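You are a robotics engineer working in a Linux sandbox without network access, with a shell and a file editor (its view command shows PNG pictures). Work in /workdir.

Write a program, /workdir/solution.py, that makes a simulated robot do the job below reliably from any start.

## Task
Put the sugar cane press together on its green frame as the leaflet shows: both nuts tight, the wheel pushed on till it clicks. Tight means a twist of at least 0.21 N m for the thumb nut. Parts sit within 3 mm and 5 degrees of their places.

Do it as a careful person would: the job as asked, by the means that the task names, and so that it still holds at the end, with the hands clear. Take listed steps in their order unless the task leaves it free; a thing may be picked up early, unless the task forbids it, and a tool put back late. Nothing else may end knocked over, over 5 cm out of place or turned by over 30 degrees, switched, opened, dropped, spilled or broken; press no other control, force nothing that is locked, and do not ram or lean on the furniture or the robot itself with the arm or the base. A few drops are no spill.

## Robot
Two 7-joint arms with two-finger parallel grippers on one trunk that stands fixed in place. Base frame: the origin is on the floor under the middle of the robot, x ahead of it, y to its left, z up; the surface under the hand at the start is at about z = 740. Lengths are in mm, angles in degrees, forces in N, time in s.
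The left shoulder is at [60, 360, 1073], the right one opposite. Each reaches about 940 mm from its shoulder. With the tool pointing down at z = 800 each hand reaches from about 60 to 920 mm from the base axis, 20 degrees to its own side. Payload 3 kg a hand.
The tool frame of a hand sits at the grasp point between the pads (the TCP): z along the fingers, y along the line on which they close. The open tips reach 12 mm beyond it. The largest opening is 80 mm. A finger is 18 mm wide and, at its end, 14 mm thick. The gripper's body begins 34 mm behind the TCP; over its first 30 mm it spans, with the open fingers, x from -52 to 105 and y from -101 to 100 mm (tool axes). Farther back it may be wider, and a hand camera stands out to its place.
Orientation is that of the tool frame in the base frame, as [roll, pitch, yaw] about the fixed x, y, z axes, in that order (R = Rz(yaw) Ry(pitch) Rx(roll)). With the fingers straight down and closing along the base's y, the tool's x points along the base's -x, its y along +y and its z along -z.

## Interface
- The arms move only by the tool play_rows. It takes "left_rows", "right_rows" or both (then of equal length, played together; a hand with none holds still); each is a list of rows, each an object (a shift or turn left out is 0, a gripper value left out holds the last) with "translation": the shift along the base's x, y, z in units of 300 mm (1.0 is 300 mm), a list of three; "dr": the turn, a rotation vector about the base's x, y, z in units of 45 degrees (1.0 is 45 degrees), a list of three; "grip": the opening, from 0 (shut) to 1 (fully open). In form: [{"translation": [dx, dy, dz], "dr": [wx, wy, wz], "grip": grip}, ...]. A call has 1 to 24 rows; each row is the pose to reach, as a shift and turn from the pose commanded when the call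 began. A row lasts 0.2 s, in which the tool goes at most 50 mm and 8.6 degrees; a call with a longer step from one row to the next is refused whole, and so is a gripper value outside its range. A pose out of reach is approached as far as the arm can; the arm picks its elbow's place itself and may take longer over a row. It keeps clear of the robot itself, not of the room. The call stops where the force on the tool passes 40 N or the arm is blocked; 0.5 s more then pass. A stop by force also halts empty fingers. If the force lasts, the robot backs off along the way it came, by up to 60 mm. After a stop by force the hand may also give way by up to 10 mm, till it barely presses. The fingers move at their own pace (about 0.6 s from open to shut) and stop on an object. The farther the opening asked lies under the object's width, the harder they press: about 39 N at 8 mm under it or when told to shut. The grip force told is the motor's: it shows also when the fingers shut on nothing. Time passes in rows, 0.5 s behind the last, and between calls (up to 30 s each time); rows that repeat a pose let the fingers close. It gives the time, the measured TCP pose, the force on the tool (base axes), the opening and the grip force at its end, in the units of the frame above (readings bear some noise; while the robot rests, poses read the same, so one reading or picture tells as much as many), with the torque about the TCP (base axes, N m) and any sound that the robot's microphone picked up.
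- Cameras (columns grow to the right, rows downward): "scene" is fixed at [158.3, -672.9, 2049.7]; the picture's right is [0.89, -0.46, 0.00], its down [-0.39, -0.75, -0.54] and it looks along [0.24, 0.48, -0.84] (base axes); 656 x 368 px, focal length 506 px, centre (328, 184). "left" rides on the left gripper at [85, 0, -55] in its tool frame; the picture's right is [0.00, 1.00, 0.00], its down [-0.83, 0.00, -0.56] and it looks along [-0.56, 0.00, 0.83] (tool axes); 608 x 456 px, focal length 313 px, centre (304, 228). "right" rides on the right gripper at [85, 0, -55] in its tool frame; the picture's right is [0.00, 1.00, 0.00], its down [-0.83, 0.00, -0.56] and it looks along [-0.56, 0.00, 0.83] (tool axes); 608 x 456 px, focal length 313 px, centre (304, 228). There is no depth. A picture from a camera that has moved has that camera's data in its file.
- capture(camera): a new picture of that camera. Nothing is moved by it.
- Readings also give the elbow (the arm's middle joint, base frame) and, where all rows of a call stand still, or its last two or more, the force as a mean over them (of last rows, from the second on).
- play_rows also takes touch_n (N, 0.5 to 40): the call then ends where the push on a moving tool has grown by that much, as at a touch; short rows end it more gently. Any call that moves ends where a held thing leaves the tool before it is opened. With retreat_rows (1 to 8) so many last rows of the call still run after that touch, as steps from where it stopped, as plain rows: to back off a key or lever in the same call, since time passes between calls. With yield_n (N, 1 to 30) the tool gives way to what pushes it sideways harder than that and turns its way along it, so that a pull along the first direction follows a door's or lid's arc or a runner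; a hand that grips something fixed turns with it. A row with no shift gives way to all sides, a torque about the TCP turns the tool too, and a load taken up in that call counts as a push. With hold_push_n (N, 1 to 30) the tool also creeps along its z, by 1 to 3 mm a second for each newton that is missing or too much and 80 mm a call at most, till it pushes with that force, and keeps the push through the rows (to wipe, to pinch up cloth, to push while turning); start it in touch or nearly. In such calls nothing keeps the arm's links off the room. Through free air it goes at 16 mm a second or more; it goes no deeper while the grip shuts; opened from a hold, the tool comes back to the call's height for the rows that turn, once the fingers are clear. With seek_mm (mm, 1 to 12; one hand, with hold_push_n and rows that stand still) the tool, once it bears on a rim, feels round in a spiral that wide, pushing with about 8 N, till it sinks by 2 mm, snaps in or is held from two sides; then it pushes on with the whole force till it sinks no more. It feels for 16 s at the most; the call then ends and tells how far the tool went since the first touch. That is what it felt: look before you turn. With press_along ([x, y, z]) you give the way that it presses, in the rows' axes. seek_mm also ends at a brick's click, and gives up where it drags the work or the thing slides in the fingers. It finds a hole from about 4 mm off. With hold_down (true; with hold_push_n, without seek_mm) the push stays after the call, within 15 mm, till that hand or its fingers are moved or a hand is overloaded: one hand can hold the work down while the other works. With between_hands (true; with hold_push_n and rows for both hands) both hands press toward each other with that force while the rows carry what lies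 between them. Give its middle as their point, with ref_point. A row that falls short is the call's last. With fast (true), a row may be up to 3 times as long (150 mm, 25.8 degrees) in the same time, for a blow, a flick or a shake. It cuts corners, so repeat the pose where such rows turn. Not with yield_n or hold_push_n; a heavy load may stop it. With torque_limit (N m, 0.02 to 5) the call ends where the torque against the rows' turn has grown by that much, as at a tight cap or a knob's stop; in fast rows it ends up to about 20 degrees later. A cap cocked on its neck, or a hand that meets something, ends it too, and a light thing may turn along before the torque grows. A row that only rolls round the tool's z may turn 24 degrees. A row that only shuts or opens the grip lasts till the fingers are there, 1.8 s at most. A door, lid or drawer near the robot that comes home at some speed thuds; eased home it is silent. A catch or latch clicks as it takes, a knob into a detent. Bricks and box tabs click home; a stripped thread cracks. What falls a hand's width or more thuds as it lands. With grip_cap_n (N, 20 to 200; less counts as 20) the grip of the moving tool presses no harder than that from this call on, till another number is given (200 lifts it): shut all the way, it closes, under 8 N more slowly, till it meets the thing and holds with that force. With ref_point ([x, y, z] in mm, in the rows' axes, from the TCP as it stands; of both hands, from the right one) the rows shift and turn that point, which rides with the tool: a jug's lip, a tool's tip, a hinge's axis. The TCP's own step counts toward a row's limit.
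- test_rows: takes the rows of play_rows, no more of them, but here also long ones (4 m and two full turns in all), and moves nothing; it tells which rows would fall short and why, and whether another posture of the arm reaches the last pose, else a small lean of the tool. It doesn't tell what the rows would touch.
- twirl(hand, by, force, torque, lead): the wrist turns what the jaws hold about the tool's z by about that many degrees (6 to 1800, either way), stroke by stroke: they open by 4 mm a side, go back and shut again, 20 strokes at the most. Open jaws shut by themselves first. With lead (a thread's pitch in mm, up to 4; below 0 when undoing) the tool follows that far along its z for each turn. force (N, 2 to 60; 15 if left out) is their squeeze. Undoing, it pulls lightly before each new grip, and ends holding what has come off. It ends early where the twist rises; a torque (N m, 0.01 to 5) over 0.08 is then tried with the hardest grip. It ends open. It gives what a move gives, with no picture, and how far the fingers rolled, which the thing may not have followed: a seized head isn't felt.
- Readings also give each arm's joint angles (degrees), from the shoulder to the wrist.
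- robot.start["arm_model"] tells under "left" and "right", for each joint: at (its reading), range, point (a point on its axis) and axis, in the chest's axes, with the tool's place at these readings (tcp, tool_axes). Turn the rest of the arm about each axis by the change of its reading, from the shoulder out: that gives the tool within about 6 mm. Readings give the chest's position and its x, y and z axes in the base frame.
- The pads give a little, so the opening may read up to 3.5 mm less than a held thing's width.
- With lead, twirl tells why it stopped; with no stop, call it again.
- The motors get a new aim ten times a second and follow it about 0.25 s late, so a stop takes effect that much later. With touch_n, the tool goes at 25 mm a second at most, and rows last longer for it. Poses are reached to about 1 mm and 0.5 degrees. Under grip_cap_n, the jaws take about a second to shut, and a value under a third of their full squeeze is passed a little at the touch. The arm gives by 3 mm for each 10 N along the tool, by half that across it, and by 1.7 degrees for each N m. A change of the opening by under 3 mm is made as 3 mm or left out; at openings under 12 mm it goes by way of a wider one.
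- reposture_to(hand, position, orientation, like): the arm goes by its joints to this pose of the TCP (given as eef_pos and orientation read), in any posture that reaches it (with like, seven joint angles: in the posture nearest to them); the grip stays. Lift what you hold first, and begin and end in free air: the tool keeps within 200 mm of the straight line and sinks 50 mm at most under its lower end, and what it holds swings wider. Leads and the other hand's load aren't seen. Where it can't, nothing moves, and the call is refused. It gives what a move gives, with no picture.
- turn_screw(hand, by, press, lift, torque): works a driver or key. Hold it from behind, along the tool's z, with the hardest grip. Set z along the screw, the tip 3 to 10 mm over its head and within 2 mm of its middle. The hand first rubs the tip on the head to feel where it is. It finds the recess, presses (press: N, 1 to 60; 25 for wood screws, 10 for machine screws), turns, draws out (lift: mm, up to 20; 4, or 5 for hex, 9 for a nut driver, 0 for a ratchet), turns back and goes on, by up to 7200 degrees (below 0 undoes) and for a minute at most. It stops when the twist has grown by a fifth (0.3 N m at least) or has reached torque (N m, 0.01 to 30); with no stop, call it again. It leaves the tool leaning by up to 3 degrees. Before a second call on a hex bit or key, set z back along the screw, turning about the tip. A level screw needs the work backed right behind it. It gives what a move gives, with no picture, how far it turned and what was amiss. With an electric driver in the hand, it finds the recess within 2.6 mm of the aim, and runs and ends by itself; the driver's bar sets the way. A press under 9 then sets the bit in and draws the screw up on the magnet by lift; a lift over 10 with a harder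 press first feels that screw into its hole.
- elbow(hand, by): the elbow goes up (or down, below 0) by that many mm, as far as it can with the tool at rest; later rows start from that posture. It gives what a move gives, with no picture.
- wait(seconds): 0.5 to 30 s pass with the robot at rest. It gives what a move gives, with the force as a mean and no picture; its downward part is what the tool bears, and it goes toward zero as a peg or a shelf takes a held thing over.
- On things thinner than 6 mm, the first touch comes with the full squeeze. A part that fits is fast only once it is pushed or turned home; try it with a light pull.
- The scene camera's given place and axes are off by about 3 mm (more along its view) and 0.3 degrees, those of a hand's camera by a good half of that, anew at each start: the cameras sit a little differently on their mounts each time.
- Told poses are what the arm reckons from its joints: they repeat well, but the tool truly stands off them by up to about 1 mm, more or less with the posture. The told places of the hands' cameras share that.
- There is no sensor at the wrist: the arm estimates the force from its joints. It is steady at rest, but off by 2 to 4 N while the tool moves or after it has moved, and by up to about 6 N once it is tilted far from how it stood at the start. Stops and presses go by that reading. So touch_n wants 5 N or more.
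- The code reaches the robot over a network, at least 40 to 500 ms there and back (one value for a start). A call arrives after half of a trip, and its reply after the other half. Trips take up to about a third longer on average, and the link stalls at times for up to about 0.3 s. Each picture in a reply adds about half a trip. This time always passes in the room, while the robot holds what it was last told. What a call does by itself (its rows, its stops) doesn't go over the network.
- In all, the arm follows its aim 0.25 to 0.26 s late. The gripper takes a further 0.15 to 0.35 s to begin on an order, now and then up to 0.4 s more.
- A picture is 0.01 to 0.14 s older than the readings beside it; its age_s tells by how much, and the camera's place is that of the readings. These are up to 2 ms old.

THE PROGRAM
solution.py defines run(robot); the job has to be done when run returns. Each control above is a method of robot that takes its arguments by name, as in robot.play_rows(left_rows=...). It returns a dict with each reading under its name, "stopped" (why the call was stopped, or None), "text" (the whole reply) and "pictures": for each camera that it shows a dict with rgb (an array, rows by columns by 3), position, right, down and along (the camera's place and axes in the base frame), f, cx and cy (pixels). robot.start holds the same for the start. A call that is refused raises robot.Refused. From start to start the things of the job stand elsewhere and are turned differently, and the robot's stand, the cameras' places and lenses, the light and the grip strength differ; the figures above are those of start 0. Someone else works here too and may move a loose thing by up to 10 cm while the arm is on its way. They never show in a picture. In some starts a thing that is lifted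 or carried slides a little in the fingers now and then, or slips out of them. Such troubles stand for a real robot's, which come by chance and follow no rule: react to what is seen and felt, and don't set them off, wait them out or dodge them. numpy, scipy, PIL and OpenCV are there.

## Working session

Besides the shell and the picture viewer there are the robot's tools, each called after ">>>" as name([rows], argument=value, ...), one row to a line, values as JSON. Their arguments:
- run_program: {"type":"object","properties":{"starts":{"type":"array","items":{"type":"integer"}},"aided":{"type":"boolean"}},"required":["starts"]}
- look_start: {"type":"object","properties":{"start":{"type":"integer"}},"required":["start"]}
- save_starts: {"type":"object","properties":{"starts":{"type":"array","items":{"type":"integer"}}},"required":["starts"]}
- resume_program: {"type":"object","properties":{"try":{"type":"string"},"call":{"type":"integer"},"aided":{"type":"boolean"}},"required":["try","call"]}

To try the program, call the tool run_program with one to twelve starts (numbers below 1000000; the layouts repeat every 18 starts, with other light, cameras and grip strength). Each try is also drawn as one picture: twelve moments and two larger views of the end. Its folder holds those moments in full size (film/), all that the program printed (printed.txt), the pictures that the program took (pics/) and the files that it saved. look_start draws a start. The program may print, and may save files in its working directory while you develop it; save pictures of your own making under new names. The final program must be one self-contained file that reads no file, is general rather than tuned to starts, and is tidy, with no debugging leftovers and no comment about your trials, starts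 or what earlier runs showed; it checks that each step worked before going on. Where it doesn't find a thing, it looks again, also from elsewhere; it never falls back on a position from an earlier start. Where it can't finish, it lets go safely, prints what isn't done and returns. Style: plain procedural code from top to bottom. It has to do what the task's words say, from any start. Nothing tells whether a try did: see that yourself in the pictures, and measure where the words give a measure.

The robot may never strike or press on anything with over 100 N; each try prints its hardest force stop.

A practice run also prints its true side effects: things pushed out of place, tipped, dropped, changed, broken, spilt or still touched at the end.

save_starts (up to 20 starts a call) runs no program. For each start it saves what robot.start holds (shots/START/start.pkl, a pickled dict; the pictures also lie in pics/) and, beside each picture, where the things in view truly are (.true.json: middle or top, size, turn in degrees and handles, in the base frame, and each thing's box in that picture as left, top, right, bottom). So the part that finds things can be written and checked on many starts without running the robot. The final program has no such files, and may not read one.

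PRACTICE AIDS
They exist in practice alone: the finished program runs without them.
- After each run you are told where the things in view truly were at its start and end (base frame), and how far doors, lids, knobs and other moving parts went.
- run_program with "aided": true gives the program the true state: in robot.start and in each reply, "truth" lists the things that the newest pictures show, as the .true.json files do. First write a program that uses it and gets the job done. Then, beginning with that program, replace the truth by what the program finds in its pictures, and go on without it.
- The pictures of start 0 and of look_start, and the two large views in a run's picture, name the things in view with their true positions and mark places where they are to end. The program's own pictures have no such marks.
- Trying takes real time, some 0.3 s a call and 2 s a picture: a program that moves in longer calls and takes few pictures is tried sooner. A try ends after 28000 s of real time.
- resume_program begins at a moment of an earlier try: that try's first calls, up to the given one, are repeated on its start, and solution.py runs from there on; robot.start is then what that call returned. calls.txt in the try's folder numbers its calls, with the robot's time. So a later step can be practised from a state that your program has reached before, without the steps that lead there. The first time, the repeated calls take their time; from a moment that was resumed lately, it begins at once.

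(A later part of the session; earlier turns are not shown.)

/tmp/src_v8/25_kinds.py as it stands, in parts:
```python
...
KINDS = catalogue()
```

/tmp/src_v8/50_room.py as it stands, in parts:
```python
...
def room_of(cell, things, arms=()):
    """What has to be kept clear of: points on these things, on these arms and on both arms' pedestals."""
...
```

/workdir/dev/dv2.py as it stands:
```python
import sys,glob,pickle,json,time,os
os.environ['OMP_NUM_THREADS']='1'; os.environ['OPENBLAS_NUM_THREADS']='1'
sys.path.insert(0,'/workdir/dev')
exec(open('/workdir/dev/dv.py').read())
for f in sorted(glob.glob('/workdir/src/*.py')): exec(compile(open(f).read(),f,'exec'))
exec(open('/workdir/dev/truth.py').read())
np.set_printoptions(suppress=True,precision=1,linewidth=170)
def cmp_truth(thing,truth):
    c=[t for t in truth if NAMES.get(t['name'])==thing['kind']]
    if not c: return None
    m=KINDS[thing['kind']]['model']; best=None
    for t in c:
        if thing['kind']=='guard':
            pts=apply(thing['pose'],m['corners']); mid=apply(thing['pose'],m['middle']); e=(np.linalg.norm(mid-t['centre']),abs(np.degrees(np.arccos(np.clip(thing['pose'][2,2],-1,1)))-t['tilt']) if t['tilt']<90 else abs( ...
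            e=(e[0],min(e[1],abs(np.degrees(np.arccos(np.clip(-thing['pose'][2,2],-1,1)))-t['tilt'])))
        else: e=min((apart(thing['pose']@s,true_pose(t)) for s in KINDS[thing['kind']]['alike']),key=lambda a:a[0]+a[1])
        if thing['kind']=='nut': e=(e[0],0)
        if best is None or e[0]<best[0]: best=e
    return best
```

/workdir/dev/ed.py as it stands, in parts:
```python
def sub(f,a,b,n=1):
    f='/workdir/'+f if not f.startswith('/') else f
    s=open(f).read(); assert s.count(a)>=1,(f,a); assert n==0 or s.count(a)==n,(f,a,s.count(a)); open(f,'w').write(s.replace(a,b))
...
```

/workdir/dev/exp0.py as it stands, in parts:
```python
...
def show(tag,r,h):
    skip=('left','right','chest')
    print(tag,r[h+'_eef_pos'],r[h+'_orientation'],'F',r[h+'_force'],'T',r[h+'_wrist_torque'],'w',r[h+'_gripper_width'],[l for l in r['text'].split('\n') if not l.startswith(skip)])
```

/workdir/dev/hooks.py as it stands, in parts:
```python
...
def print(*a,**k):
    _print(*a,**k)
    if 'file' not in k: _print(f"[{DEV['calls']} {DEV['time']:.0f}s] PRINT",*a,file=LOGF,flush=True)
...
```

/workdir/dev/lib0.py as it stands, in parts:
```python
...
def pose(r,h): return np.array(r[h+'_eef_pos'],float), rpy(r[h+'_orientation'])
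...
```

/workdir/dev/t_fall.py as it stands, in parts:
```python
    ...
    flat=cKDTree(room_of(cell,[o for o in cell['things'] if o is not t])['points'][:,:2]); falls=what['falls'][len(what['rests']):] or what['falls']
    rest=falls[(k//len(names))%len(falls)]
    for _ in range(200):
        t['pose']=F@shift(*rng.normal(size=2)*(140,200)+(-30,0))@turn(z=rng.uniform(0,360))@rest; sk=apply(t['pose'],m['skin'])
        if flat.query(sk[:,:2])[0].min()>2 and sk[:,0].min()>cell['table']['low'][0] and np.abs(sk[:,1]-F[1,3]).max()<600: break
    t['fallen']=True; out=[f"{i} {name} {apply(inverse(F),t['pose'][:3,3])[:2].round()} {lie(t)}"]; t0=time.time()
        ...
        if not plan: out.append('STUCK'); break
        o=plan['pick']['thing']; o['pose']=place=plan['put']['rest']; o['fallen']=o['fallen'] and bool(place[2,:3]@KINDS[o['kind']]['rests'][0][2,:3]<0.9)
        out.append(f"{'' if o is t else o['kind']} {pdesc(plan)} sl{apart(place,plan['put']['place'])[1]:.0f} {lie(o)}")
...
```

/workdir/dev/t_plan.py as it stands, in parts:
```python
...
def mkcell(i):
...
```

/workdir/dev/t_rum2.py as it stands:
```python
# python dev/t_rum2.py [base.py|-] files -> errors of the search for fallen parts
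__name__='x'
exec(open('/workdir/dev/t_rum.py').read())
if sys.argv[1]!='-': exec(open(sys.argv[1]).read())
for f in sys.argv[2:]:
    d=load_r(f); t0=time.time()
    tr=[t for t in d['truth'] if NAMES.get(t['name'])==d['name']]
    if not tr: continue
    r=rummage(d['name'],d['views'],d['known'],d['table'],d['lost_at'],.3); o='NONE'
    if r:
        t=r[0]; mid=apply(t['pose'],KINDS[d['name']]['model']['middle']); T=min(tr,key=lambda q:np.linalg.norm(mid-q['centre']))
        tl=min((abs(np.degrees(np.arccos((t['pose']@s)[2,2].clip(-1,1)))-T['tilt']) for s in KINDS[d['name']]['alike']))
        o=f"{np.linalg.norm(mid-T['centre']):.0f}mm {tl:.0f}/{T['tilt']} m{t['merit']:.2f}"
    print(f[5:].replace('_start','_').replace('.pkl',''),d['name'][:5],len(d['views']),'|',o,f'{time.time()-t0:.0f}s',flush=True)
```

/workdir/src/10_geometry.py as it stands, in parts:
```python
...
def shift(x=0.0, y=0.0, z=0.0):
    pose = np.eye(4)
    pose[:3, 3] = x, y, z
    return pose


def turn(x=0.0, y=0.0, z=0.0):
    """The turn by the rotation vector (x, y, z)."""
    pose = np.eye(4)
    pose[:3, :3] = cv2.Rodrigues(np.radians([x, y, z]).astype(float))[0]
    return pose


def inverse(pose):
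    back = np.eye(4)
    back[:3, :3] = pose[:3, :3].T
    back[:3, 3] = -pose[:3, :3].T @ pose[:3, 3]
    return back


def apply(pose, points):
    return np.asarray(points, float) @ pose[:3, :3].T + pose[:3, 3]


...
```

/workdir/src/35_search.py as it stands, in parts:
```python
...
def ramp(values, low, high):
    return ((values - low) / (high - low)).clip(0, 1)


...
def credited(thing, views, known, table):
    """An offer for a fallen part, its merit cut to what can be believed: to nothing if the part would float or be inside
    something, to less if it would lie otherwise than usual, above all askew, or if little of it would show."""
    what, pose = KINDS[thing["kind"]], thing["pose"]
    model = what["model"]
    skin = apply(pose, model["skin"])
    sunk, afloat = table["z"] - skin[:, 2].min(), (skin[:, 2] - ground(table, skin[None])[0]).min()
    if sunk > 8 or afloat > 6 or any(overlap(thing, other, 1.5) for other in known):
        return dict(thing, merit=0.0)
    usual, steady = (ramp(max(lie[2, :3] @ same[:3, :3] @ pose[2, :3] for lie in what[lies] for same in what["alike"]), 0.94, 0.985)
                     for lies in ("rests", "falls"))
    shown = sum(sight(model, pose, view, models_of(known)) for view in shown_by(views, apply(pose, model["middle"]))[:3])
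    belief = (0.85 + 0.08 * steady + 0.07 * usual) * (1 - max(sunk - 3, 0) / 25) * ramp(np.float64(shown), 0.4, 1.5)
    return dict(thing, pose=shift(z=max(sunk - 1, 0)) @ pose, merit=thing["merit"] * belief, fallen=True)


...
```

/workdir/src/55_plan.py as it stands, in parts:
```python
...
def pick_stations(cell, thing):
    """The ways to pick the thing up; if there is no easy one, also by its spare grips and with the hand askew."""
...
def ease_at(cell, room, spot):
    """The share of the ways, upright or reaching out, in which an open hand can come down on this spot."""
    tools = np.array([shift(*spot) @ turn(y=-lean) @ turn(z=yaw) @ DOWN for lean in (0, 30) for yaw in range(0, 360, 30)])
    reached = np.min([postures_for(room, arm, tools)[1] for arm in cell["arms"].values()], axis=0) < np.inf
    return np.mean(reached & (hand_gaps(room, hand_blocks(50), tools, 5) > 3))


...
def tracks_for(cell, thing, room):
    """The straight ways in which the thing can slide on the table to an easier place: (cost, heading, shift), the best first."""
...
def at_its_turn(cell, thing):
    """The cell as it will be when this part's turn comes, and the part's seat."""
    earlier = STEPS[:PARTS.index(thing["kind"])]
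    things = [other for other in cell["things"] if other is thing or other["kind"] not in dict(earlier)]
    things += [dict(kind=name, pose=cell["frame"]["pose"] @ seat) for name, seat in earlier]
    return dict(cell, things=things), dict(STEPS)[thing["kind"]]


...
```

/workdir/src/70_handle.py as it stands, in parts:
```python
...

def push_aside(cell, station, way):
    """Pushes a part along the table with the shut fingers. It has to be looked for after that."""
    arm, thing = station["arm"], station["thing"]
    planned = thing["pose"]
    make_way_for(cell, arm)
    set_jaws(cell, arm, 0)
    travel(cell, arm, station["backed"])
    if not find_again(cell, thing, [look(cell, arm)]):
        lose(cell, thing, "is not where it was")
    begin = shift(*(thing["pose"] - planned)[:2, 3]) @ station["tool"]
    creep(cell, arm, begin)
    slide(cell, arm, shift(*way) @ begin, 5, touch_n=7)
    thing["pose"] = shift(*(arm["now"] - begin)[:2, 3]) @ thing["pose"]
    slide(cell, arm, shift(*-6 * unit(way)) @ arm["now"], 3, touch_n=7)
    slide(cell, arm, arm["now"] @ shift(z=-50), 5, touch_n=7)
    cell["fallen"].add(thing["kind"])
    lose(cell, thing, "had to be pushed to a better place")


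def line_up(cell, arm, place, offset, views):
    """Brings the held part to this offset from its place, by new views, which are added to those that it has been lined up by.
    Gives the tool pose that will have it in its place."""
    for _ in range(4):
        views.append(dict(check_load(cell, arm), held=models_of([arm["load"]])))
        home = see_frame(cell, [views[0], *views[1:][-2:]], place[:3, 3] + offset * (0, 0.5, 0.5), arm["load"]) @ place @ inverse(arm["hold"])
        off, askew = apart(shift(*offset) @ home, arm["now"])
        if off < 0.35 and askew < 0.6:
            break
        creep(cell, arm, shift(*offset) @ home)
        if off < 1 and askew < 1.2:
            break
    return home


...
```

```bash
cd /workdir && cat src/45_grips.py src/50_room.py
```

```text
# ---------------------------------------------------------------- how the parts are held, and where they go

X, Y, Z = np.eye(3)


def grips(points, closing, toward, width, lean=0, cost=0.0, short=0.0, seats=True):
    """Tool poses in a part's axes. The fingers close along one axis and point along another, or lean up to so far about
    the first; the TCP stays short of the point by so much. seats: whether the part can be fitted with such a grip."""
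    found = []
    for point, side, angle in itertools.product(points, BOTH, range(-lean, lean + 1, 15)):
        pose = shift(*point)
        pose[:3, :3] = np.c_[np.cross(side * closing, toward), side * closing, toward]
        found.append(dict(pose=pose @ turn(y=angle) @ shift(z=-short), width=width, cost=cost + (angle / 30) ** 2, seats=seats))
    return found


def handling(name, ways, stops, lets, spare=(), skews=((0,), (0,)), slacks=(14, 9, 5), slants=()):
    """ways: the grips; each gets the openings that clear the part, with the gap left. stops: the way that it comes
    to its seat; at the first and the last the camera lines it up. lets: where it may be let go of, from its seat, each with a cost.
    spare: more grips, for a part that has fallen or is hemmed in. skews: how far the hand may then stand askew
    about its x and z, since the closing jaws turn the part. slants: the turns from which it sinks back when it is let go of on an edge."""
    path, skin = [shift(z=-back) for back in (0, 6, 15, 30)], KINDS[name]["model"]["skin"]
    for number, way in enumerate([*ways, *spare]):
        gaps = [(opening, block_gaps(hand_blocks(opening), way["pose"] @ path, skin, 8).min())
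                for opening in np.unique(np.minimum(way["width"] + np.array(slacks), 80))[::-1]]
        way.update(number=number, openings=[(opening, gap) for opening, gap in gaps if gap > 1])
    KINDS[name].update(grips=[way for way in ways if way["openings"]], stops=stops, lets=lets, skews=box(skews[0], (0,), skews[1]),
                       slants=[0 * X, *slants],
                       spare=[dict(way, cost=way["cost"] + 3, seats=False) for way in spare if way["openings"]])


def heights(*values):
    return [value * Z for value in values]


def drops(*values):
    return [(shift(z=value), value / 10) for value in values]


def spare_bearing_grips(height, hold):
    """Grips for a bearing of this height that lies on its side, and steep ones from its top, at the height of the hold."""
    return (grips([(0, 0, 10)], Y, X, 21, 45, short=4) + grips([(0, 0, 10)], X, Y, 36, 45, short=6)
            + grips([(11, 0, height / 2), (-11, 0, height / 2)], Z, Y, height, 30, 1, 6)
            + grips([(0, 0, hold)], Y, -Z, 21, 38, short=4) + grips([(0, 5, hold - 1)], X, -Z, 36, 45, short=4))


def describe_handling():
    handling("pan", grips([(-73.3, 0, 21)], X, -Z, 3, 30) + grips([(45, 47.3, 21), (-45, 47.3, 21)], Y, -Z, 3, 30, 1.5),
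             [52 * Z - 100 * X, *heights(52, 16)], drops(0), grips([(0, 47.3, 21)], Y, -Z, 3, 45) + grips([(-73.3, 25, 21), (-73.3, -25, 21)], X, -Z, 3, 45))
    handling("strainer", grips([(0, 0, 30)], X, -Z, 7.8, 30), [48 * Z - 100 * X, 35 * Z],
             [(shift(x=tilt / 4 - 58) @ turn(y=-tilt) @ shift(x=58), tilt / 10) for tilt in (9, 12, 15, 18)],
             grips([(0, 0, 29)], Y, -Z, 31.4, 60, short=3) + grips([(-45, 38.5, -3), (0, 38.5, -3), (45, 38.5, -3)], Y, Z, 2, 15),
             ((0, 12, -12), (0,)), (34, 14))
    for name, stops in (("plain roller", heights(132, 14)), ("drive roller", heights(81, 14))):
        handling(name, grips([(0, 12, 3)], X, -Z, 48.6, 30) + grips([(0, 0, 3), (0, 22, 3)], X, -Z, 48.6, 30, 0.5), stops, drops(0),
                 grips([(0, -20, 3), (0, 0, 3), (0, 22, 3)], X, -Z, 48.6, 60) + grips([(0, 0, 25.5)], Y, -Z, 70))
    skews = (0, 14, -14), (0, 10, -10, 20, -20)
    handling("bronze bearing", grips(box((5, -5), (0,), (38, 41)), Y, -Z, 21, 45, short=4)
             + grips([(0, 0, 36)], X, -Z, 36, 45, 1, 4, False), heights(113, 83), drops(0, 4, 8), spare_bearing_grips(48, 38), skews,
             slants=(10 * X, -10 * X, 18 * Y, -18 * Y))
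    handling("nylon bearing", grips([(0, 0, 23)], Y, -Z, 21, 45, short=4) + grips([(7, 0, 23), (-7, 0, 23)], Y, -Z, 21, 45, 1, 4)
             + grips([(0, 0, 20)], X, -Z, 36, 45, 1, 4, False), heights(65, 34), drops(0, 4, 8, 12),
             spare_bearing_grips(29, 22) + grips([(0, 0, 9)], Y, Z, 21, 45, short=4) + grips([(0, 0, 9)], X, Z, 36, 45, short=4), skews,
             slants=(18 * X, -18 * X, 18 * Y, -18 * Y))
    funnel = [way for a in range(0, 180, 45) for way in grips([(-15, 0, 0)], turn(x=a)[:3, 1], X, 38, 30, 3, 4)]
    handling("guard", grips([(0, 0, 44)], X, -Z, 5, 30) + grips([(0, 25, 44), (0, -25, 44)], X, -Z, 5, 30, 0.7) + funnel
             + grips([(1, 0, 31.3)], Z, -X, 37.4, 45, 0.5, 4) + grips([(1, 38.8, 0)], Y, -X, 52.4, 45, 0.5, 4),
             [72 * Z - 15 * X, 64 * Z - X], drops(0, 5, 10), grips([(0, 59, 0), (0, 59, 30), (0, 59, -30)], X, -Y, 5, 30), slants=[45 * Y])
    handling("top plate", grips([(0, 0, 20)], X, -Z, 14, 30, short=4), heights(38, 29), drops(0),
             grips([(0, 0, 20)], Y, -Z, 56, 45, short=4) + grips([(0, 0, 0), (0, 50, 0)], X, Z, 76, 15) + grips([(0, 70, 4)], Z, -Y, 8, 30)
             + grips([(30, 0, 4), (30, 50, 4), (30, -50, 4)], Z, -X, 8, 30))
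    handling("nut", grips([(0, 0, 15.5)], Y, -Z, 29.2) + grips([(0, 0, 11)], Y, -Z, 29.2, 45, 1, 6.5, False), heights(22, 13), drops(8),
             grips([(0, 0, 8)], Y, Z, 29.2, 45, short=6.5) + grips([(0, 0, 10.5)], Y, X, 29.2, 30, short=2)
             + grips([(0, 0, 8)], Z, X, 16, 30, 1, 2) + grips([(0, 0, 11)], Y, -Z, 29.2, 23, short=6.5),
             ((0, 7, -7, 14, -14), (0, 15)), slants=(22 * X, -22 * X, 22 * Y, -22 * Y))
    spokes = [way for a in range(0, 360, 60) for toward in (Z, -Z) for way in grips([turn(z=a)[:3, 0] * 42 + 5.8 * Z], turn(z=a)[:3, 1], toward, 7.6, 15, short=5)]
    handling("wheel", [way for a in range(0, 180, 30) for way in grips([(0, 0, 22)], turn(z=a)[:3, 1], -Z, 30.2, 15, short=4)
                       if way["pose"][0, 0] < 0.1], heights(70, 27), [(turn(z=a - 90), abs(a) / 200) for a in range(-150, 181, 30)], spokes)


describe_handling()

# The leaflet's steps, in its order: the part and its seat in the frame's axes.
STEPS = [("pan", shift(-36, 0, 10.7)), ("strainer", shift(-36, 0, 15)), ("plain roller", shift(z=84)),
         ("bronze bearing", shift(0, 63, 85.8)), ("bronze bearing", shift(0, -63, 85.8)), ("drive roller", shift(z=135.5)),
         ("nylon bearing", shift(0, 63, 134.3)), ("nylon bearing", shift(0, -63, 134.3)), ("guard", shift(-43.1, 0, 110.7)),
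         ("top plate", shift(z=164)), ("nut", shift(-26, 63, 172)), ("nut", shift(26, -63, 172)),
         ("wheel", shift(0.3, -84.3, 135.8) @ turn(x=90))]
PARTS = [name for name, _ in STEPS]


# ---------------------------------------------------------------- keeping clear of things

CARRY_GAP = 18


@functools.lru_cache(200)
def hand_skin(opening):
    return np.vstack([hull_skin(corners, 7) for corners in block_corners(hand_blocks(opening))])


def room_of(cell, things, arms=()):
    """What has to be kept clear of: points on these things, on these arms and on both arms' pedestals."""
    ball = hull_skin(box(BOTH, BOTH, BOTH), 0.4)
    points = [apply(pose, model["skin"]) for model, pose in models_of(things)]
    points += [lathe([(95, -h) for h in range(130, 340, 30)], at=arm["points"][1]) for arm in cell["arms"].values()]
    for arm in arms:
        centres, radii = arm_balls(arm, arm["posture"][None])
        points += [centre + radius * unit(ball) for centre, radius in zip(centres[0], radii)]
        points.append(apply(arm["now"], hand_skin(arm["opening"])))
    points = np.vstack(points)
    return dict(points=points, tree=cKDTree(points), table=cell["table"])


def wall_gaps(room, points):
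    """How far points are from the table's top, the wall behind it and the railing at its right end."""
    table = room["table"]
    return np.min([points[..., 2] - table["z"], table["high"][0] - points[..., 0], points[..., 1] - table["low"][1]], axis=0)


def hand_gaps(room, blocks, tools, most):
    corners = np.vstack(block_corners(blocks))
    to_walls = [wall_gaps(room, apply(tool, corners)).min() for tool in tools]
    return np.minimum(to_walls, block_gaps(blocks, tools, room["points"], most))


def arm_gaps(room, arm, postures):
    centres, radii = arm_balls(arm, postures)
    return (np.minimum(room["tree"].query(centres, distance_upper_bound=150)[0], wall_gaps(room, centres)) - radii).min(1)


def other_arm(cell, arm):
    return cell["arms"][HANDS[arm["hand"] == HANDS[0]]]


def at_home(arm):
    return dict(arm, posture=arm["home"], now=arm_chain(arm, arm["home"][None])[2][0], opening=80)


def postures_for(room, arm, tools):
    """For each tool pose, the easiest posture that keeps the arm clear, and its cost (infinite where there is none)."""
    seeds = [(0, 0, 0, 110, bend, 70, roll) for bend in (0, 70, -70) for roll in (-130, -45, 40)]
    seeds = np.array(seeds if (tools[:, 2, 2] > -0.8).any() else seeds[:3], float)
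    postures, reached = solve_arm(arm, np.repeat(tools, len(seeds), 0), np.tile(seeds, (len(tools), 1)))
    costs = posture_costs(room, arm, postures, reached).reshape(len(tools), -1)
    return postures.reshape(len(tools), -1, 7)[np.arange(len(tools)), costs.argmin(1)], costs.min(1)


def posture_costs(room, arm, postures, reached):
    gaps = arm_gaps(room, arm, postures)
    return np.where(reached & (gaps > 3), strain(arm, postures)[0] + 15 / gaps.clip(3, 60), np.inf)


def room_for(cell, arm):
    """What this arm has to keep clear of, and the blocks of its hand and load."""
    room = room_of(cell, [thing for thing in cell["things"] if thing is not arm["load"]], [other_arm(cell, arm)])
    return room, hand_blocks(arm["opening"]) + (part_blocks(KINDS[arm["load"]["kind"]]["model"], arm["hold"]) if arm["load"] else [])


def way_out(cell, arm, posture):
    """The nearest posture with room about the hand that a straight move leads to from this one: this one, if it has room or none does."""
    (room, blocks), tool, wanted = room_for(cell, arm), arm_chain(arm, posture[None])[2][0], 8 if arm["load"] else 20
    gap = hand_gaps(room, blocks, [tool], wanted)[0]
    ways = np.vstack([-tool[:3, 2], unit(box((0, 1, -1), (0, 1, -1), (2, 0.5)))])
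    for way in [] if gap >= wanted else np.vstack([length * ways for length in (20, 40, 70, 110)]):
        tools = np.array([shift(*mark) for mark in marks_between(0 * way, way, 4)]) @ tool
        if hand_gaps(room, blocks, tools[-1:], wanted)[0] >= wanted and hand_gaps(room, blocks, tools, 5).min() > min(gap - 0.3, 4):
            postures, reached = solve_arm(arm, tools[-1:], posture[None], 12, 0)
            if reached[0] and arm_gaps(room, arm, postures)[0] > 3:
                return postures[0]
    return posture


def route(cell, arm, goal):
    """Postures by which the arm gets to this one without coming near anything; none if there is no such way."""
    (room, blocks), begin = room_for(cell, arm), arm["posture"]
    postures = arm["load"] and low_route(cell, arm, goal, room, blocks)
    if postures or leg_cost(room, arm, blocks, begin, goal) < 2.5 + np.abs(goal - begin).max() / 40:
        return postures or [goal]
    firsts = [(leg_cost(room, arm, blocks, begin, posture), [begin, posture]) for posture in roomy(room, arm, blocks, raised(arm, begin))]
    lasts = [(leg_cost(room, arm, blocks, posture, goal), [posture, goal]) for posture in roomy(room, arm, blocks, raised(arm, goal))]
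    firsts, lasts = [(0, [begin]), *firsts], [(0, [goal]), *lasts]
    way = joined(room, arm, blocks, firsts, lasts)[1]
    scatter = np.random.default_rng(0).normal(size=(80, 7)) * np.linspace(10, 35, 80)[:, None]
    detours = np.vstack([arm["home"], ((begin + goal) / 2 + scatter).clip(arm["low"] + 8, arm["high"] - 8)])
    for detour in [] if way else roomy(room, arm, blocks, detours):
        way = way or joined(room, arm, blocks, [joined(room, arm, blocks, firsts, [(0, [detour])])], lasts)[1]
    return way[1:]


def gaps_at(room, arm, blocks, postures):
    return np.minimum(hand_gaps(room, blocks, arm_chain(arm, postures)[2], 35), arm_gaps(room, arm, postures))


def roomy(room, arm, blocks, postures):
    """Those of the postures that are well clear of things."""
    return postures[gaps_at(room, arm, blocks, postures) > 15] if len(postures) else []


def leg_cost(room, arm, blocks, begin, end):
    """What it costs to go straight from one posture to another: the more, the nearer it comes to things."""
    gaps = gaps_at(room, arm, blocks, np.linspace(begin, end, 3 + int(np.abs(end - begin).max() / 2)))
    steps = np.arange(len(gaps))
    least, wanted = (np.minimum(gaps[0] + rate * steps, gaps[-1] + rate * steps[::-1]) for rate in (0.5, 3))
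    if (gaps < (least - 1).clip(max=10)).any():
        return np.inf
    return 1 + len(gaps) / 20 + (wanted.clip(max=35) - gaps).clip(0).max() / 3


def raised(arm, posture):
    """Postures that have the tool higher up than this one."""
    tools = np.array([shift(*rise) for rise in (80 * Z, 180 * Z, 300 * Z, 180 * Z + 150 * X)]) @ arm_chain(arm, posture[None])[2][0]
    postures, reached = solve_arm(arm, tools, np.tile(posture, (len(tools), 1)), relax=100)
    return postures[reached]


def joined(room, arm, blocks, firsts, lasts):
    """The cheapest way that is one of the first ways and then one of the last. A way is (cost, postures)."""
    best = np.inf, []
    for (before, first), (after, last) in itertools.product(firsts, lasts):
        if before + after + 1 < best[0]:
            best = min(best, (before + leg_cost(room, arm, blocks, first[-1], last[0]) + after, first + last), key=lambda way: way[0])
    return best


def whole_turn(arm, goal):
    """The turn vector that takes the tool to its pose in this posture, the way round that the joints go."""
    tools = arm_chain(arm, np.linspace(arm["posture"], goal, 12))[2]
    spin = turn_vector(tools[-1] @ inverse(arm["now"]))
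    same_way = spin @ sum(turn_vector(after @ inverse(before)) for before, after in zip(tools, tools[1:])) >= 0
    return spin if same_way or np.linalg.norm(spin) < 60 else spin - 360 * unit(spin)


def marks_between(one, other, spacing):
    return np.linspace(one, other, 2 + int(np.linalg.norm(other - one) / spacing))


def tools_at(carry, marks):
    """The tool's poses at marks of a carry. A mark is the place of the load's middle and the degrees turned so far."""
    return np.array([shift(*mark[:3]) @ turn(*mark[3] * carry["axis"]) @ carry["tool"] for mark in marks])


def lowest_at(carry, angle):
    """How far the load reaches below its middle when it has turned so far."""
    return -(carry["corners"] @ turn(*angle * carry["axis"])[2, :3]).min()


def fall_risk(carry, one, other):
    """A measure of the harm that a fall could do on this leg: it grows with the height, and over things or the table's edge."""
    marks, table = marks_between(one, other, 25), carry["table"]
    heights = marks[:, 2] - table["z"] - np.linspace(lowest_at(carry, one[3]), lowest_at(carry, other[3]), len(marks))
    below = marks[:, None, :3] + carry["shadow"]
    crowded = ((ground(table, below) > table["z"] + 5) | (below[..., 0] < table["low"][0] + 20)).mean(1)
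    return np.linalg.norm(other - one) * np.mean((1 + (heights / 50) ** 2) * (1 + 4 * crowded))


def low_route(cell, arm, goal, room, blocks):
    """Postures that carry the load low and over the bare table, and raise it only where it has to go up; none if it can't be done."""
    model, held = KINDS[arm["load"]["kind"]]["model"], arm["now"] @ arm["hold"]
    spin, middle = whole_turn(arm, goal), apply(held, model["middle"])
    begin, end = np.r_[middle, 0], np.r_[apply(arm_chain(arm, goal[None])[2][0] @ arm["hold"], model["middle"]), np.linalg.norm(spin)]
    carry = dict(axis=unit(spin), tool=shift(*-middle) @ arm["now"], corners=apply(held, model["corners"]) - middle,
                 shadow=lathe([(0.4 * model["radius"], 0), (model["radius"] + 20, 0)], sides=8),
                 table=with_relief(cell["table"], [thing for thing in cell["things"] if thing is not arm["load"]]))
    steps, paths, risks, clear = (0, 60, -60, 110, -110, 160, -160, 220, -220, 290, -290), [], {}, {}
    for via, height, angle in itertools.product([begin[:3], *end[:3] + box(steps, steps, (0,))], (25, 45, 65, 85, 120, 160, 205), (0, end[3])):
        first, second = (cell["table"]["z"] + height + lowest_at(carry, turned) for turned in (0, angle))
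        path = [(*begin,), (*begin[:2], first, 0), (*via[:2], second, angle), (*via[:2], *end[2:]), (*end,)]
        paths.append(list(zip(path, path[1:])))
    for leg in {leg for path in paths for leg in path}:
        risks[leg] = fall_risk(carry, *np.array(leg))
    at_ends = hand_gaps(room, blocks, tools_at(carry, [begin, end]), CARRY_GAP + 1) - 1
    for path in sorted(paths, key=lambda path: sum(risks[leg] for leg in path)):
        for k in (3, 0, 2, 1):
            if path[k] not in clear and all(clear.get(leg, True) for leg in path):
                marks = marks_between(*np.array(path[k]), 14)
                needs = np.minimum(*(gap + (np.linalg.norm(marks - mark, axis=1) - 60).clip(0) / 8 for gap, mark in zip(at_ends, (begin, end))))
                clear[path[k]] = all(hand_gaps(room, blocks, tools_at(carry, [mark]), CARRY_GAP)[0] >= min(need, CARRY_GAP) for mark, need in zip(marks, needs))
        postures = all(clear.get(leg) for leg in path) and postures_along(room, arm, goal, carry, np.array(path))
        if postures:
            return postures
    return []


def postures_along(room, arm, goal, carry, legs):
    """Postures at short steps along the legs of a carry, if the arm can go through them smoothly and keep clear."""
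    marks = np.vstack([legs[0, 0], *(marks_between(one * (1, 1, 1, 2), other * (1, 1, 1, 2), 110)[1:] / (1, 1, 1, 2)
                                     for one, other in legs if np.linalg.norm(other - one) > 6)])
    gone = np.cumsum(np.r_[0, np.linalg.norm(np.diff(marks, axis=0) * (1, 1, 1, 6), axis=1)])
    postures = arm["posture"] + gone[:, None] / max(gone[-1], 1) * (goal - arm["posture"])
    for _ in range(3):
        postures, reached = solve_arm(arm, tools_at(carry, marks), postures, 15, 0)
        postures[0], postures[-1] = arm["posture"], goal
        if not reached[1:-1].all() or arm_gaps(room, arm, postures)[1:-1].min(initial=99) < 10:
            break
        middles, halfway = (marks[1:] + marks[:-1]) / 2, (postures[1:] + postures[:-1]) / 2
        astray = np.flatnonzero([apart(tool, due)[0] > 7 for tool, due in zip(arm_chain(arm, halfway)[2], tools_at(carry, middles))])
        if not len(astray):
            return list(postures[1:]) or [goal]
        marks, postures = np.insert(marks, astray + 1, middles[astray], 0), np.insert(postures, astray + 1, halfway[astray], 0)
    return []
```

```bash
cd /workdir && python - <<'EOF'
exec(open('dev/ed.py').read())
sub('src/35_search.py','''    usual, steady = (ramp(max(lie[2, :3] @ same[:3, :3] @ pose[2, :3] for lie in what[lies] for same in what["alike"]), 0.94, 0.985)
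                     for lies in ("rests", "falls"))
''','''    usual, steady = (max(lie[2, :3] @ same[:3, :3] @ pose[2, :3] for lie in what[lies] for same in what["alike"]) for lies in ("rests", "falls"))
    odds = 0.85 + 0.08 * ramp(steady, 0.94, 0.985) + 0.07 * ramp(usual, 0.94, 0.985) + 0.14 * min(usual, 0) * (model["radius"] > 40)
''')
sub('src/35_search.py','''belief = (0.85 + 0.08 * steady + 0.07 * usual) * (1''','''belief = odds * (1''')
sub('src/35_search.py','''to less if it would lie otherwise than usual, above all askew, or if little of it would show."""''','''to less if it would lie otherwise than usual, above all askew or, a large part, on its head, or if little of it would show."""''')
EOF
(python dev/t_rum2.py - runs/020_start39/r082.pkl runs/023_start56/r084.pkl runs/034_start147/r092.pkl runs/020_start38/r061.pkl > /tmp/o1.txt 2>&1 &
python dev/t_rum2.py - runs/020_start41/r068.pkl runs/020_start37/r055.pkl runs/028_start112/r092.pkl > /tmp/o2.txt 2>&1; wait); cat /tmp/o1.txt /tmp/o2.txt; grep -E "020_3[789]|020_41|023_56/r084|147/r092|112/r092" /tmp/rum_base.txt
```

```text
020_39/r082 strai 4 | 2mm 0/15 m0.53 17s
023_56/r084 pan 4 | 2mm 1/3 m0.62 10s
034_147/r092 pan 4 | 7mm 7/0 m0.50 66s
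020_38/r061 strai 4 | 1mm 0/161 m0.62 16s
020_41/r068 pan 4 | 3mm 131/156 m0.48 70s
020_37/r055 pan 4 | 411mm 137/0 m0.38 56s
028_112/r092 strai 4 | 2mm 1/24 m0.58 14s
020_37/r055 pan 4 | 414mm 138/0 m0.42 45s
020_38/r061 strai 4 | 1mm 0/161 m0.64 11s
020_38/r227 bronz 4 | 1mm 2/90 m0.57 29s
020_39/r082 strai 4 | 13mm 13/15 m0.60 12s
020_41/r068 pan 4 | 6mm 135/156 m0.57 65s
023_56/r084 pan 4 | 2mm 0/3 m0.74 7s
028_112/r092 strai 4 | 2mm 1/24 m0.72 11s
034_147/r092 pan 4 | 4mm 15/0 m0.54 57s
```

```bash
cd /workdir && python - <<'EOF'
s=open('dev/t_fall.py').read()
s=s.replace("        o=plan['pick']['thing']; o['pose']=place","""        if 'push' in plan:
            o=plan['pick']['thing']; o['pose']=shift(*plan['push'])@o['pose']; out.append(f"PUSH {o['kind']} {plan['push'].round()}"); continue
        o=plan['pick']['thing']; o['pose']=place""")
s=s.replace("if flat.query(sk[:,:2])[0].min()>2 and","if 1<flat.query(sk[:,:2])[0].min()<float(os.environ.get('NEAR',999)) and")
s=s.replace("rest=falls[(k//len(names))%len(falls)]","falls=what['falls']; rest=falls[(k//len(names))%len(falls)]")
s=s.replace("range(200)","range(2000)")
open('dev/t_fall.py','w').write(s)
EOF
(NEAR=12 timeout 560 python dev/t_fall.py 11 60 "nylon bearing" "bronze bearing" nut > /tmp/f1.txt 2>&1 & NEAR=12 timeout 560 python dev/t_fall.py 12 60 "nylon bearing" "bronze bearing" nut > /tmp/f2.txt 2>&1; wait); cat /tmp/f1.txt /tmp/f2.txt | wc -l; grep -hE "STUCK|PUSH|LOOP|Error" /tmp/f1.txt /tmp/f2.txt | cut -c1-220
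```

```text
43
16 nut [189.  71.] [0, 0, 1] | STUCK 31s
3 nut [74. 77.] [0, 0, 1] | STUCK 59s
16 nut [122. 185.] [0, 1, 0] | STUCK 29s
12 nut [ 78. -72.] [0, 0, -1] | STUCK 37s
0 nut [ -3. 136.] [0, 1, 0] | STUCK 45s
11 nylon bearing [ -32. -122.] [0, 1, 0] | STUCK 66s
```

```bash
cd /workdir && cat dev/t_plan.py | head -40; cat /tmp/f1.txt /tmp/f2.txt | cut -c1-200
```

```text
exec(open('/workdir/dev/dv2.py').read())
def mkcell(i):
    d=load_survey(i); things=[dict(t,seated=False,fallen=False) for t in pickle.load(open(f'/workdir/dev/known{i}.pkl','rb'))]; F=things[0]['pose']; things[0]['seated']=True
    st=dict(d['start'])
    class R: start=st
    global find_mount_error
    find_mount_error=lambda p: np.eye(4)
    cell=set_up(R); cell.update(things=things,frame=things[0]); set_frame(cell,F)
    for a in cell['arms'].values(): a.update(at_home(a))
    return cell
def desc(s):
    return f"{s['arm']['hand'][0]}#{s['grip']['number']} c{s['cost']:.1f} t{np.degrees(np.arccos(-s['tool'][2,2].clip(-1,1))):.0f}"
def pdesc(p): return 'NONE' if not p else desc(p['pick'])+(f" HAND{p['meeting']['cost']:.1f} " if 'meeting' in p else ' > ')+desc(p['put'])
_low=low_route
def low_route(*a):
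    r=_low(*a); LOW[0]=bool(r); return r
LOW=[0]
def carry(cell,arm,q0,q1,thing,grip):
    t0=time.time(); arm.update(posture=q0,now=arm_chain(arm,q0[None])[2][0],load=thing,hold=inverse(grip['pose']),opening=grip['width'])
    qs=route(cell,arm,q1); hold=arm['hold']; arm.update(at_home(arm),load=None)
    if not qs: return 'NOWAY'
    qs=[q0]+qs; path=np.vstack([np.linspace(a,b,10) for a,b in zip(qs,qs[1:])]); T=arm_chain(arm,path)[2]@hold; m=KINDS[thing['kind']]['model']
    h=np.array([apply(t,m['corners'])[:,2].min() for t in T])-cell['table']['z']; ds=np.linalg.norm(np.diff([apply(t,m['middle']) for t in T],axis=0),axis=1)
    return f"{'' if LOW[0] else 'OLD '}n{len(qs)-1} L{ds.sum():.0f} hi{ds[h[1:]>100].sum():.0f} max{h.max():.0f} {time.time()-t0:.0f}s"
def carries(cell,p):
    a,b=p['pick'],p['put']; t=a['thing']
    if 'meeting' not in p: return carry(cell,a['arm'],a['lifted'],b['lifted'],t,a['grip'])
    m=p['meeting']; G=arm_chain(a['arm'],m['give'][None])[2][0]; take=solve_arm(b['arm'],(G@m['between'])[None],m['backed'][None])[0][0]
    return carry(cell,a['arm'],a['lifted'],m['give'],t,a['grip'])+f" @{apply(inverse(cell['frame']['pose']),G[:3,3]).round()} "+carry(cell,b['arm'],take,b['lifted'],t,b['grip'])
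if __name__=='__main__':
  for i in map(int,sys.argv[1:]):
    cell=mkcell(i); out=[]; T0=time.time(); F=cell['frame']['pose']
    bad=[t for t in cell['things'] if t['kind'] in PARTS and lies_badly(cell,t)]; T1=time.time()
    for k,(name,seat) in enumerate(STEPS):
        for t in list(bad):
            p=park_plan(cell,t)
            if p:
                out.append(f"PARK{k} {t['kind'][:6]} {pdesc(p)} {carries(cell,p)}"); bad=[b for b in bad if b is not t]; t['pose']=p['put']['rest']
        loose=[t for t in cell['things'] if t['kind']==name and not t.get('seated')]
        p=seat_plan(cell,loose,seat)
2 nylon bearing [160. 245.] [0, 0, 1] | SEAT l#10 c2.2 t0 > l#10 c6.2 t0 6s
2 bronze bearing [-239.    7.] [0, 0, 1] | SEAT r#17 c2.1 t0 > r#17 c2.8 t0 3s
12 nut [-72. 109.] [0, 0, 1] |  l#50 c5.2 t23 > l#50 c9.0 t23 sl0 [0, 0, 1] | SEAT r#0 c3.2 t0 > r#0 c2.5 t0 10s
4 nylon bearing [150. 160.] [-1, 0, 0] | SEAT l#89 c7.9 t61 HAND5.2 r#30 c5.3 t15 23s
8 bronze bearing [-214.   25.] [-1, 0, 0] |  l#42 c4.5 t45 > l#42 c7.0 t45 sl0 [0, 0, 1] | SEAT r#52 c2.5 t0 > r#52 c2.8 t0 36s
0 nut [ 68. 316.] [0, 0, -1] | SEAT l#19 c5.6 t0 HAND6.6 r#0 c2.5 t0 11s
10 nylon bearing [-155. -119.] [0, 1, 0] |  l#89 c10.7 t30 > l#89 c17.0 t60 sl0 [-1, 0, 0] | SEAT l#29 c5.6 t60 > l#29 c10.3 t30 43s
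16 bronze bearing [-90. 109.] [0, 1, 0] |  l#93 c4.8 t15 > l#93 c9.9 t65 sl10 [0, 0, 1] | SEAT r#17 c2.4 t0 > r#17 c2.8 t0 16s
14 nut [ 77. 208.] [0, 1, 0] |  l#9 c5.9 t45 > l#9 c11.8 t23 sl22 [0, 0, 1] | SEAT l#0 c2.7 t0 > l#0 c2.5 t0 7s
1 nylon bearing [102. 143.] [0, 0, -1] | SEAT l#154 c7.5 t0 HAND6.0 r#18 c5.3 t15 23s
10 bronze bearing [-35. 327.] [0, 0, 1] | SEAT l#52 c1.7 t0 > l#52 c2.9 t0 3s
16 nut [189.  71.] [0, 0, 1] | STUCK 31s
14 nylon bearing [-135.  109.] [0, 0, 1] | SEAT r#18 c3.4 t15 > r#18 c5.4 t15 7s
14 bronze bearing [151. 203.] [-1, 0, 0] |  l#73 c3.3 t0 > l#73 c11.2 t72 sl18 [0, 0, 1] | SEAT l#17 c1.7 t0 > l#17 c2.8 t0 12s
17 nut [ -85. -250.] [0, 0, -1] | SEAT r#19 c5.1 t0 HAND7.6 l#0 c2.5 t0 12s
3 nylon bearing [ 87. -63.] [-1, 0, 0] | nylon bearing r#3 c3.1 t0 > r#3 c6.7 t0 sl0 [0, 0, 1] | SEAT r#89 c9.1 t60 HAND5.3 l#30 c5.4 t15 63s
0 bronze bearing [-178. -142.] [0, 1, 0] |  r#130 c5.2 t45 > r#130 c10.1 t45 sl0 [0, 0, 1] | SEAT r#52 c1.8 t0 > r#52 c2.8 t0 22s
10 nut [87. 38.] [0, 1, 0] |  r#31 c12.6 t15 > r#31 c17.0 t15 sl0 [0, 1, 0] |  r#2 c4.0 t45 > r#2 c10.5 t23 sl22 [0, 0, 1] | SEAT r#1 c2.5 t0 > r#1 c2.5 t0 56s
7 nylon bearing [-200.  -56.] [0, 1, 0] |  r#89 c9.7 t30 > r#89 c16.6 t60 sl0 [-1, 0, 0] | SEAT l#0 c4.0 t45 > l#0 c12.2 t45 47s
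2 bronze bearing [-160.   30.] [0, 0, 1] | SEAT r#17 c3.9 t0 > r#17 c2.8 t0 1s
3 nut [74. 77.] [0, 0, 1] | STUCK 59s
2 nylon bearing [-188. -147.] [0, 0, -1] | SEAT l#147 c4.4 t0 HAND7.5 r#39 c5.3 t15 22s
12 bronze bearing [-61. 131.] [-1, 0, 0] |  l#21 c7.6 t45 > l#21 c6.4 t45 sl0 [0, 0, 1] | SEAT l#52 c1.7 t0 > l#52 c3.1 t0 28s
2 nut [ 31. 199.] [0, 0, -1] | SEAT l#19 c5.2 t0 HAND6.2 r#0 c2.5 t0 13s
11 nylon bearing [-118. -109.] [0, 0, 1] | SEAT r#10 c2.0 t0 > r#10 c5.8 t0 6s
4 bronze bearing [  27. -115.] [0, 0, 1] |  r#43 c2.8 t30 > r#43 c5.8 t30 sl0 [0, 0, 1] | SEAT r#52 c1.7 t0 > r#52 c2.8 t0 43s
16 nut [ 80. 162.] [0, 0, 1] | SEAT l#1 c3.8 t0 > l#1 c2.8 t0 1s
14 nylon bearing [  45. -431.] [-1, 0, 0] |  r#59 c7.0 t0 > r#59 c14.6 t0 sl0 [-1, 0, 0] | SEAT r#7 c3.2 t45 > r#7 c10.9 t45 45s
13 bronze bearing [ -48. -209.] [-1, 0, 0] | SEAT l#103 c5.7 t60 HAND5.6 r#18 c4.4 t15 9s
5 nut [-144.   12.] [0, 0, -1] | SEAT l#19 c4.9 t0 HAND7.1 r#0 c2.5 t0 11s
14 nylon bearing [ 98. 216.] [0, 1, 0] |  l#80 c8.2 t0 > l#80 c17.6 t0 sl0 [0, 1, 0] |  l#116 c5.4 t45 > l#116 c10.9 t27 sl18 [0, 0, 1] | SEAT l#18 c2.3 t15 > l#18 c5.3 t15 77s
4 bronze bearing [  72. -443.] [0, 1, 0] |  r#94 c3.9 t0 > r#94 c18.2 t0 sl0 [0, 1, 0] |  r#130 c5.8 t45 > r#130 c9.9 t45 sl0 [0, 0, 1] | SEAT r#52 c1.7 t0 > r#52 c2.8 t0 50s
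16 nut [122. 185.] [0, 1, 0] | STUCK 29s
2 nylon bearing [155. 161.] [0, 0, -1] | SEAT l#156 c7.2 t30 HAND5.7 r#18 c5.3 t15 20s
14 bronze bearing [110.  39.] [0, 0, 1] |  r#59 c3.5 t0 > r#59 c6.5 t0 sl0 [0, 0, 1] | SEAT r#52 c1.7 t0 > r#52 c2.9 t0 24s
7 nut [  41. -109.] [0, 0, 1] |  r#50 c5.5 t23 > r#50 c9.7 t23 sl0 [0, 0, 1] | SEAT r#1 c2.7 t0 > r#1 c2.5 t0 10s
5 nylon bearing [-69. 120.] [0, 0, 1] | SEAT l#23 c2.7 t15 > l#23 c6.1 t15 6s
14 bronze bearing [ 15. 212.] [-1, 0, 0] |  l#21 c8.8 t45 > l#21 c7.6 t45 sl0 [0, 0, 1] | SEAT l#52 c1.9 t0 > l#52 c2.8 t0 22s
12 nut [ 78. -72.] [0, 0, -1] | STUCK 37s
0 nylon bearing [ -52. -105.] [-1, 0, 0] | SEAT r#94 c5.9 t60 HAND4.6 l#18 c5.4 t15 19s
3 bronze bearing [ 135. -130.] [0, 1, 0] |  r#130 c7.1 t45 > r#130 c11.6 t45 sl0 [0, 0, 1] | SEAT r#52 c1.7 t0 > r#52 c2.8 t0 13s
0 nut [ -3. 136.] [0, 1, 0] | STUCK 45s
11 nylon bearing [ -32. -122.] [0, 1, 0] | STUCK 66s
```

```bash
cd /workdir && cat > dev/t_stuck.py <<'EOF'
exec(open('/workdir/dev/t_plan.py').read().split("if __name__")[0])
def cases(seed,n,names,near=12):
    rng=np.random.default_rng(seed)
    for k in range(n):
        i=int(rng.integers(18)); cell=mkcell(i); name=names[k%len(names)]; t=[t for t in cell['things'] if t['kind']==name][0]; F=cell['frame']['pose']; what=KINDS[name]
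        cell,seat=at_its_turn(cell,t); m=what['model']
        for o in cell['things']: o.setdefault('seated',True); o.setdefault('fallen',False)
        flat=cKDTree(room_of(cell,[o for o in cell['things'] if o is not t])['points'][:,:2]); falls=what['falls']; rest=falls[(k//len(names))%len(falls)]
        for _ in range(2000):
            t['pose']=F@shift(*rng.normal(size=2)*(140,200)+(-30,0))@turn(z=rng.uniform(0,360))@rest; sk=apply(t['pose'],m['skin'])
            if 1<flat.query(sk[:,:2])[0].min()<near and sk[:,0].min()>cell['table']['low'][0] and np.abs(sk[:,1]-F[1,3]).max()<600: break
        t['fallen']=True
        yield i,cell,t,seat
def stuck():
    W=[(189,71),(74,77),(122,185),(78,-72),(-3,136),(-32,-122)]
    for seed in (11,12):
        for i,cell,t,seat in cases(seed,24,["nylon bearing","bronze bearing","nut"]):
            p=apply(inverse(cell['frame']['pose']),t['pose'][:3,3])[:2]
            if any(np.linalg.norm(p-w)<1.5 for w in W): yield i,cell,t,seat,p
if __name__=='__main__':
    pics=[]
    for i,cell,t,seat,p in stuck():
        room=room_of(cell,[o for o in cell['things'] if o is not t]); spot=np.r_[t['pose'][:2,3],cell['table']['z']+20]
        tr=tracks_for(cell,t,room)
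        print(i,t['kind'],p.round(),t['pose'][:2,3].round(),'ease',ease_at(cell,room,spot).round(2),'picks',len(pick_stations(cell,t)),'tracks',[(h,int(np.linalg.norm(w)+.5)) for c,h,w in tr[:8]],flush=True)
        im=np.full((500,500,3),255,np.uint8); c=t['pose'][:2,3]
        for o in cell['things']:
            P=apply(o['pose'],KINDS[o['kind']]['model']['skin']); P=P[np.argsort(P[:,2])]
            for q in P: cv2.circle(im,(int(250-1.4*(q[1]-c[1])),int(250-1.4*(q[0]-c[0]))),2,(0,0,255) if o is t else tuple([int(max(0,220-1.2*(q[2]-740)))]*3),-1)
        pics.append(im)
    cv2.imwrite('/tmp/a.png',np.vstack([np.hstack(pics[:3]),np.hstack(pics[3:6])]))
EOF
python dev/t_stuck.py
```

```text
16 nut [189.  71.] [854.  61.] ease 0.0 picks 0 tracks [(120, 90)]
3 nut [74. 77.] [736. 120.] ease 0.0 picks 0 tracks [(60, 120), (60, 90), (75, 120), (75, 150), (75, 90), (60, 150), (45, 120), (45, 150)]
16 nut [122. 185.] [788. 175.] ease 0.0 picks 0 tracks [(300, 30), (315, 30), (0, 30), (330, 30), (345, 30)]
12 nut [ 78. -72.] [742. -83.] ease 0.0 picks 0 tracks [(270, 150), (270, 120), (255, 120), (270, 90), (285, 90), (255, 90), (285, 120), (300, 120)]
0 nut [ -3. 136.] [612. 175.] ease 0.0 picks 0 tracks [(150, 120), (150, 150), (165, 150), (180, 150), (165, 120), (165, 90), (150, 90), (180, 120)]
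11 nylon bearing [ -32. -122.] [ 533. -181.] ease 0.0 picks 0 tracks [(240, 90), (255, 90), (225, 90), (195, 120), (210, 120), (225, 120), (240, 120), (180, 120)]
```

View /tmp/a.png

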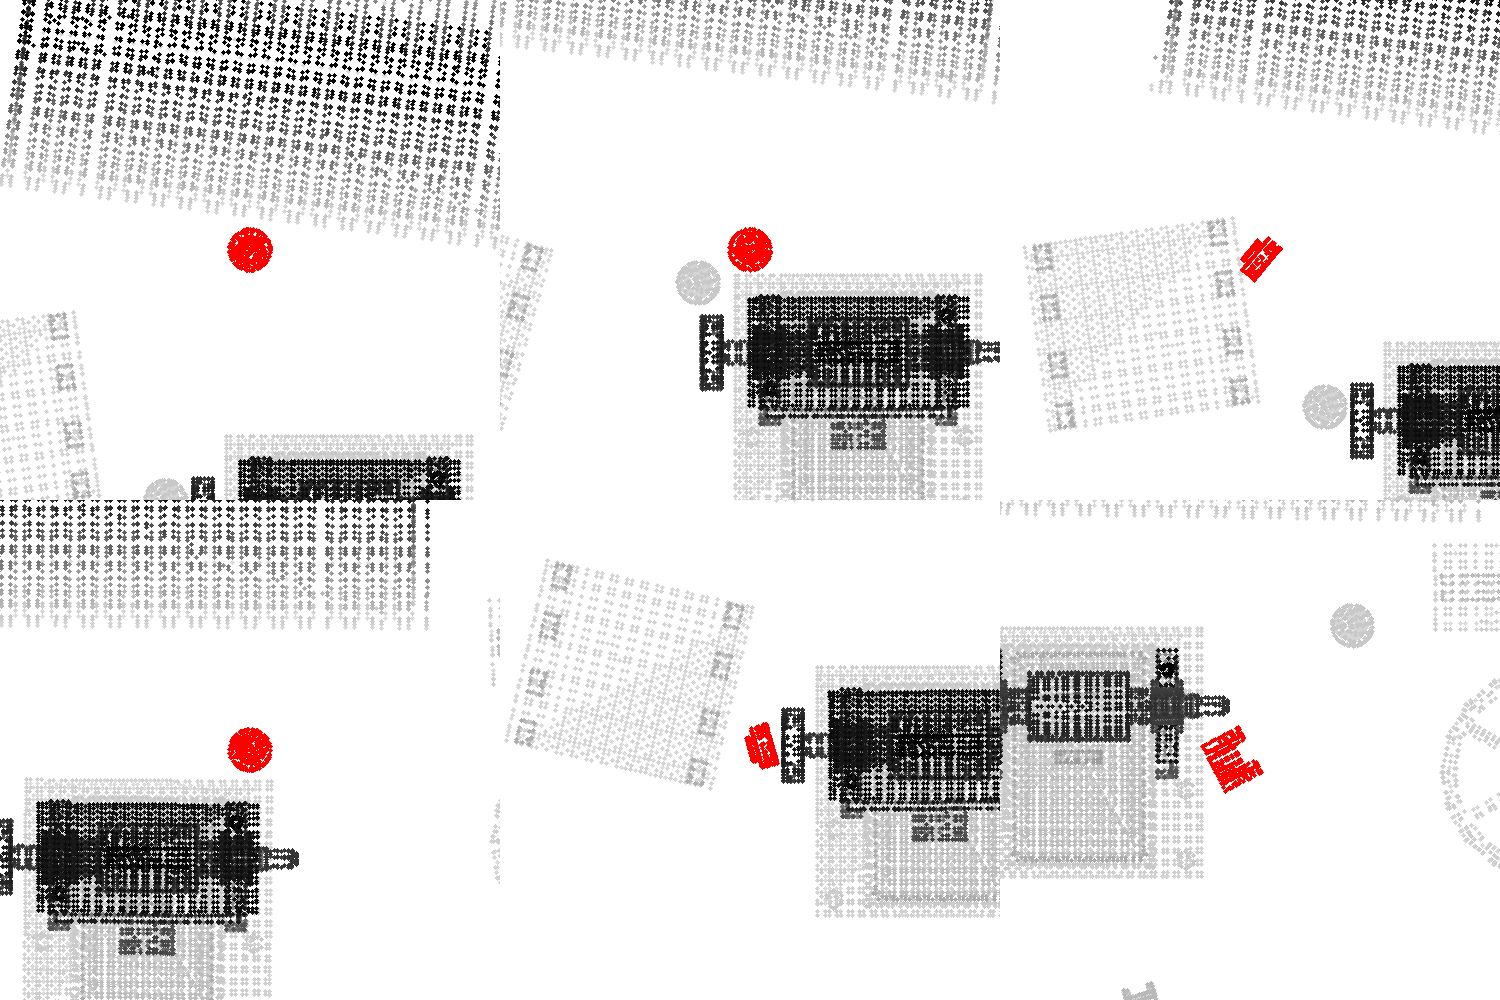

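```bash
cd /workdir && cp -r src /tmp/src_v9_push && cp /tmp/src_v8/55_plan.py /tmp/src_v8/90_run.py src/ && python - <<'EOF'
import re
s=open('src/70_handle.py').read()
a=s.index('def push_aside'); b=s.index('def line_up')
open('src/70_handle.py','w').write(s[:a]+s[b:])
EOF
diff -r /tmp/src_v8 src | grep -c . ; grep -n "push" src/*.py | head; cat dev/build.py; python dev/build.py final && wc solution.py && python -m pyflakes solution.py 2>&1 | head; python - <<'EOF'
import re
s=open('/workdir/solution.py').read()
for n in re.findall(r'^def (\w+)',s,re.M)+re.findall(r'^([A-Z_]+) =',s,re.M):
    if len(re.findall(r'\b'+n+r'\b',s))<2: print('unused',n)
print(max(len(l) for l in s.splitlines()), sum(len(l)>140 for l in s.splitlines()))
EOF
cp solution.py /tmp/final_v2.py
```

```text
93
src/70_handle.py:183:    for push in (18, 30, 30):
src/70_handle.py:185:            command(cell, arm, "play_rows", **{arm["hand"] + "_rows": [{}] * 15}, hold_push_n=push, press_along=list(-out))
import sys,glob
src=''.join(open(f).read() for f in sorted(glob.glob('/workdir/src/*.py')))
if sys.argv[1:]==['final']: src=''.join(l for l in src.splitlines(True) if not l.rstrip().endswith('#dbg'))
else:
    src+=open('/workdir/dev/hooks.py').read()
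    for extra in sys.argv[1:]: src+='\n'+(open(extra).read() if extra.endswith('.py') else extra)+'\n'
compile(src,'solution.py','exec'); open('/workdir/solution.py','w').write(src); print(len(src.splitlines()),'lines')
1990 lines
  1990  14118 108982 solution.py
python3.13: No module named pyflakes
unused run
163 20
```

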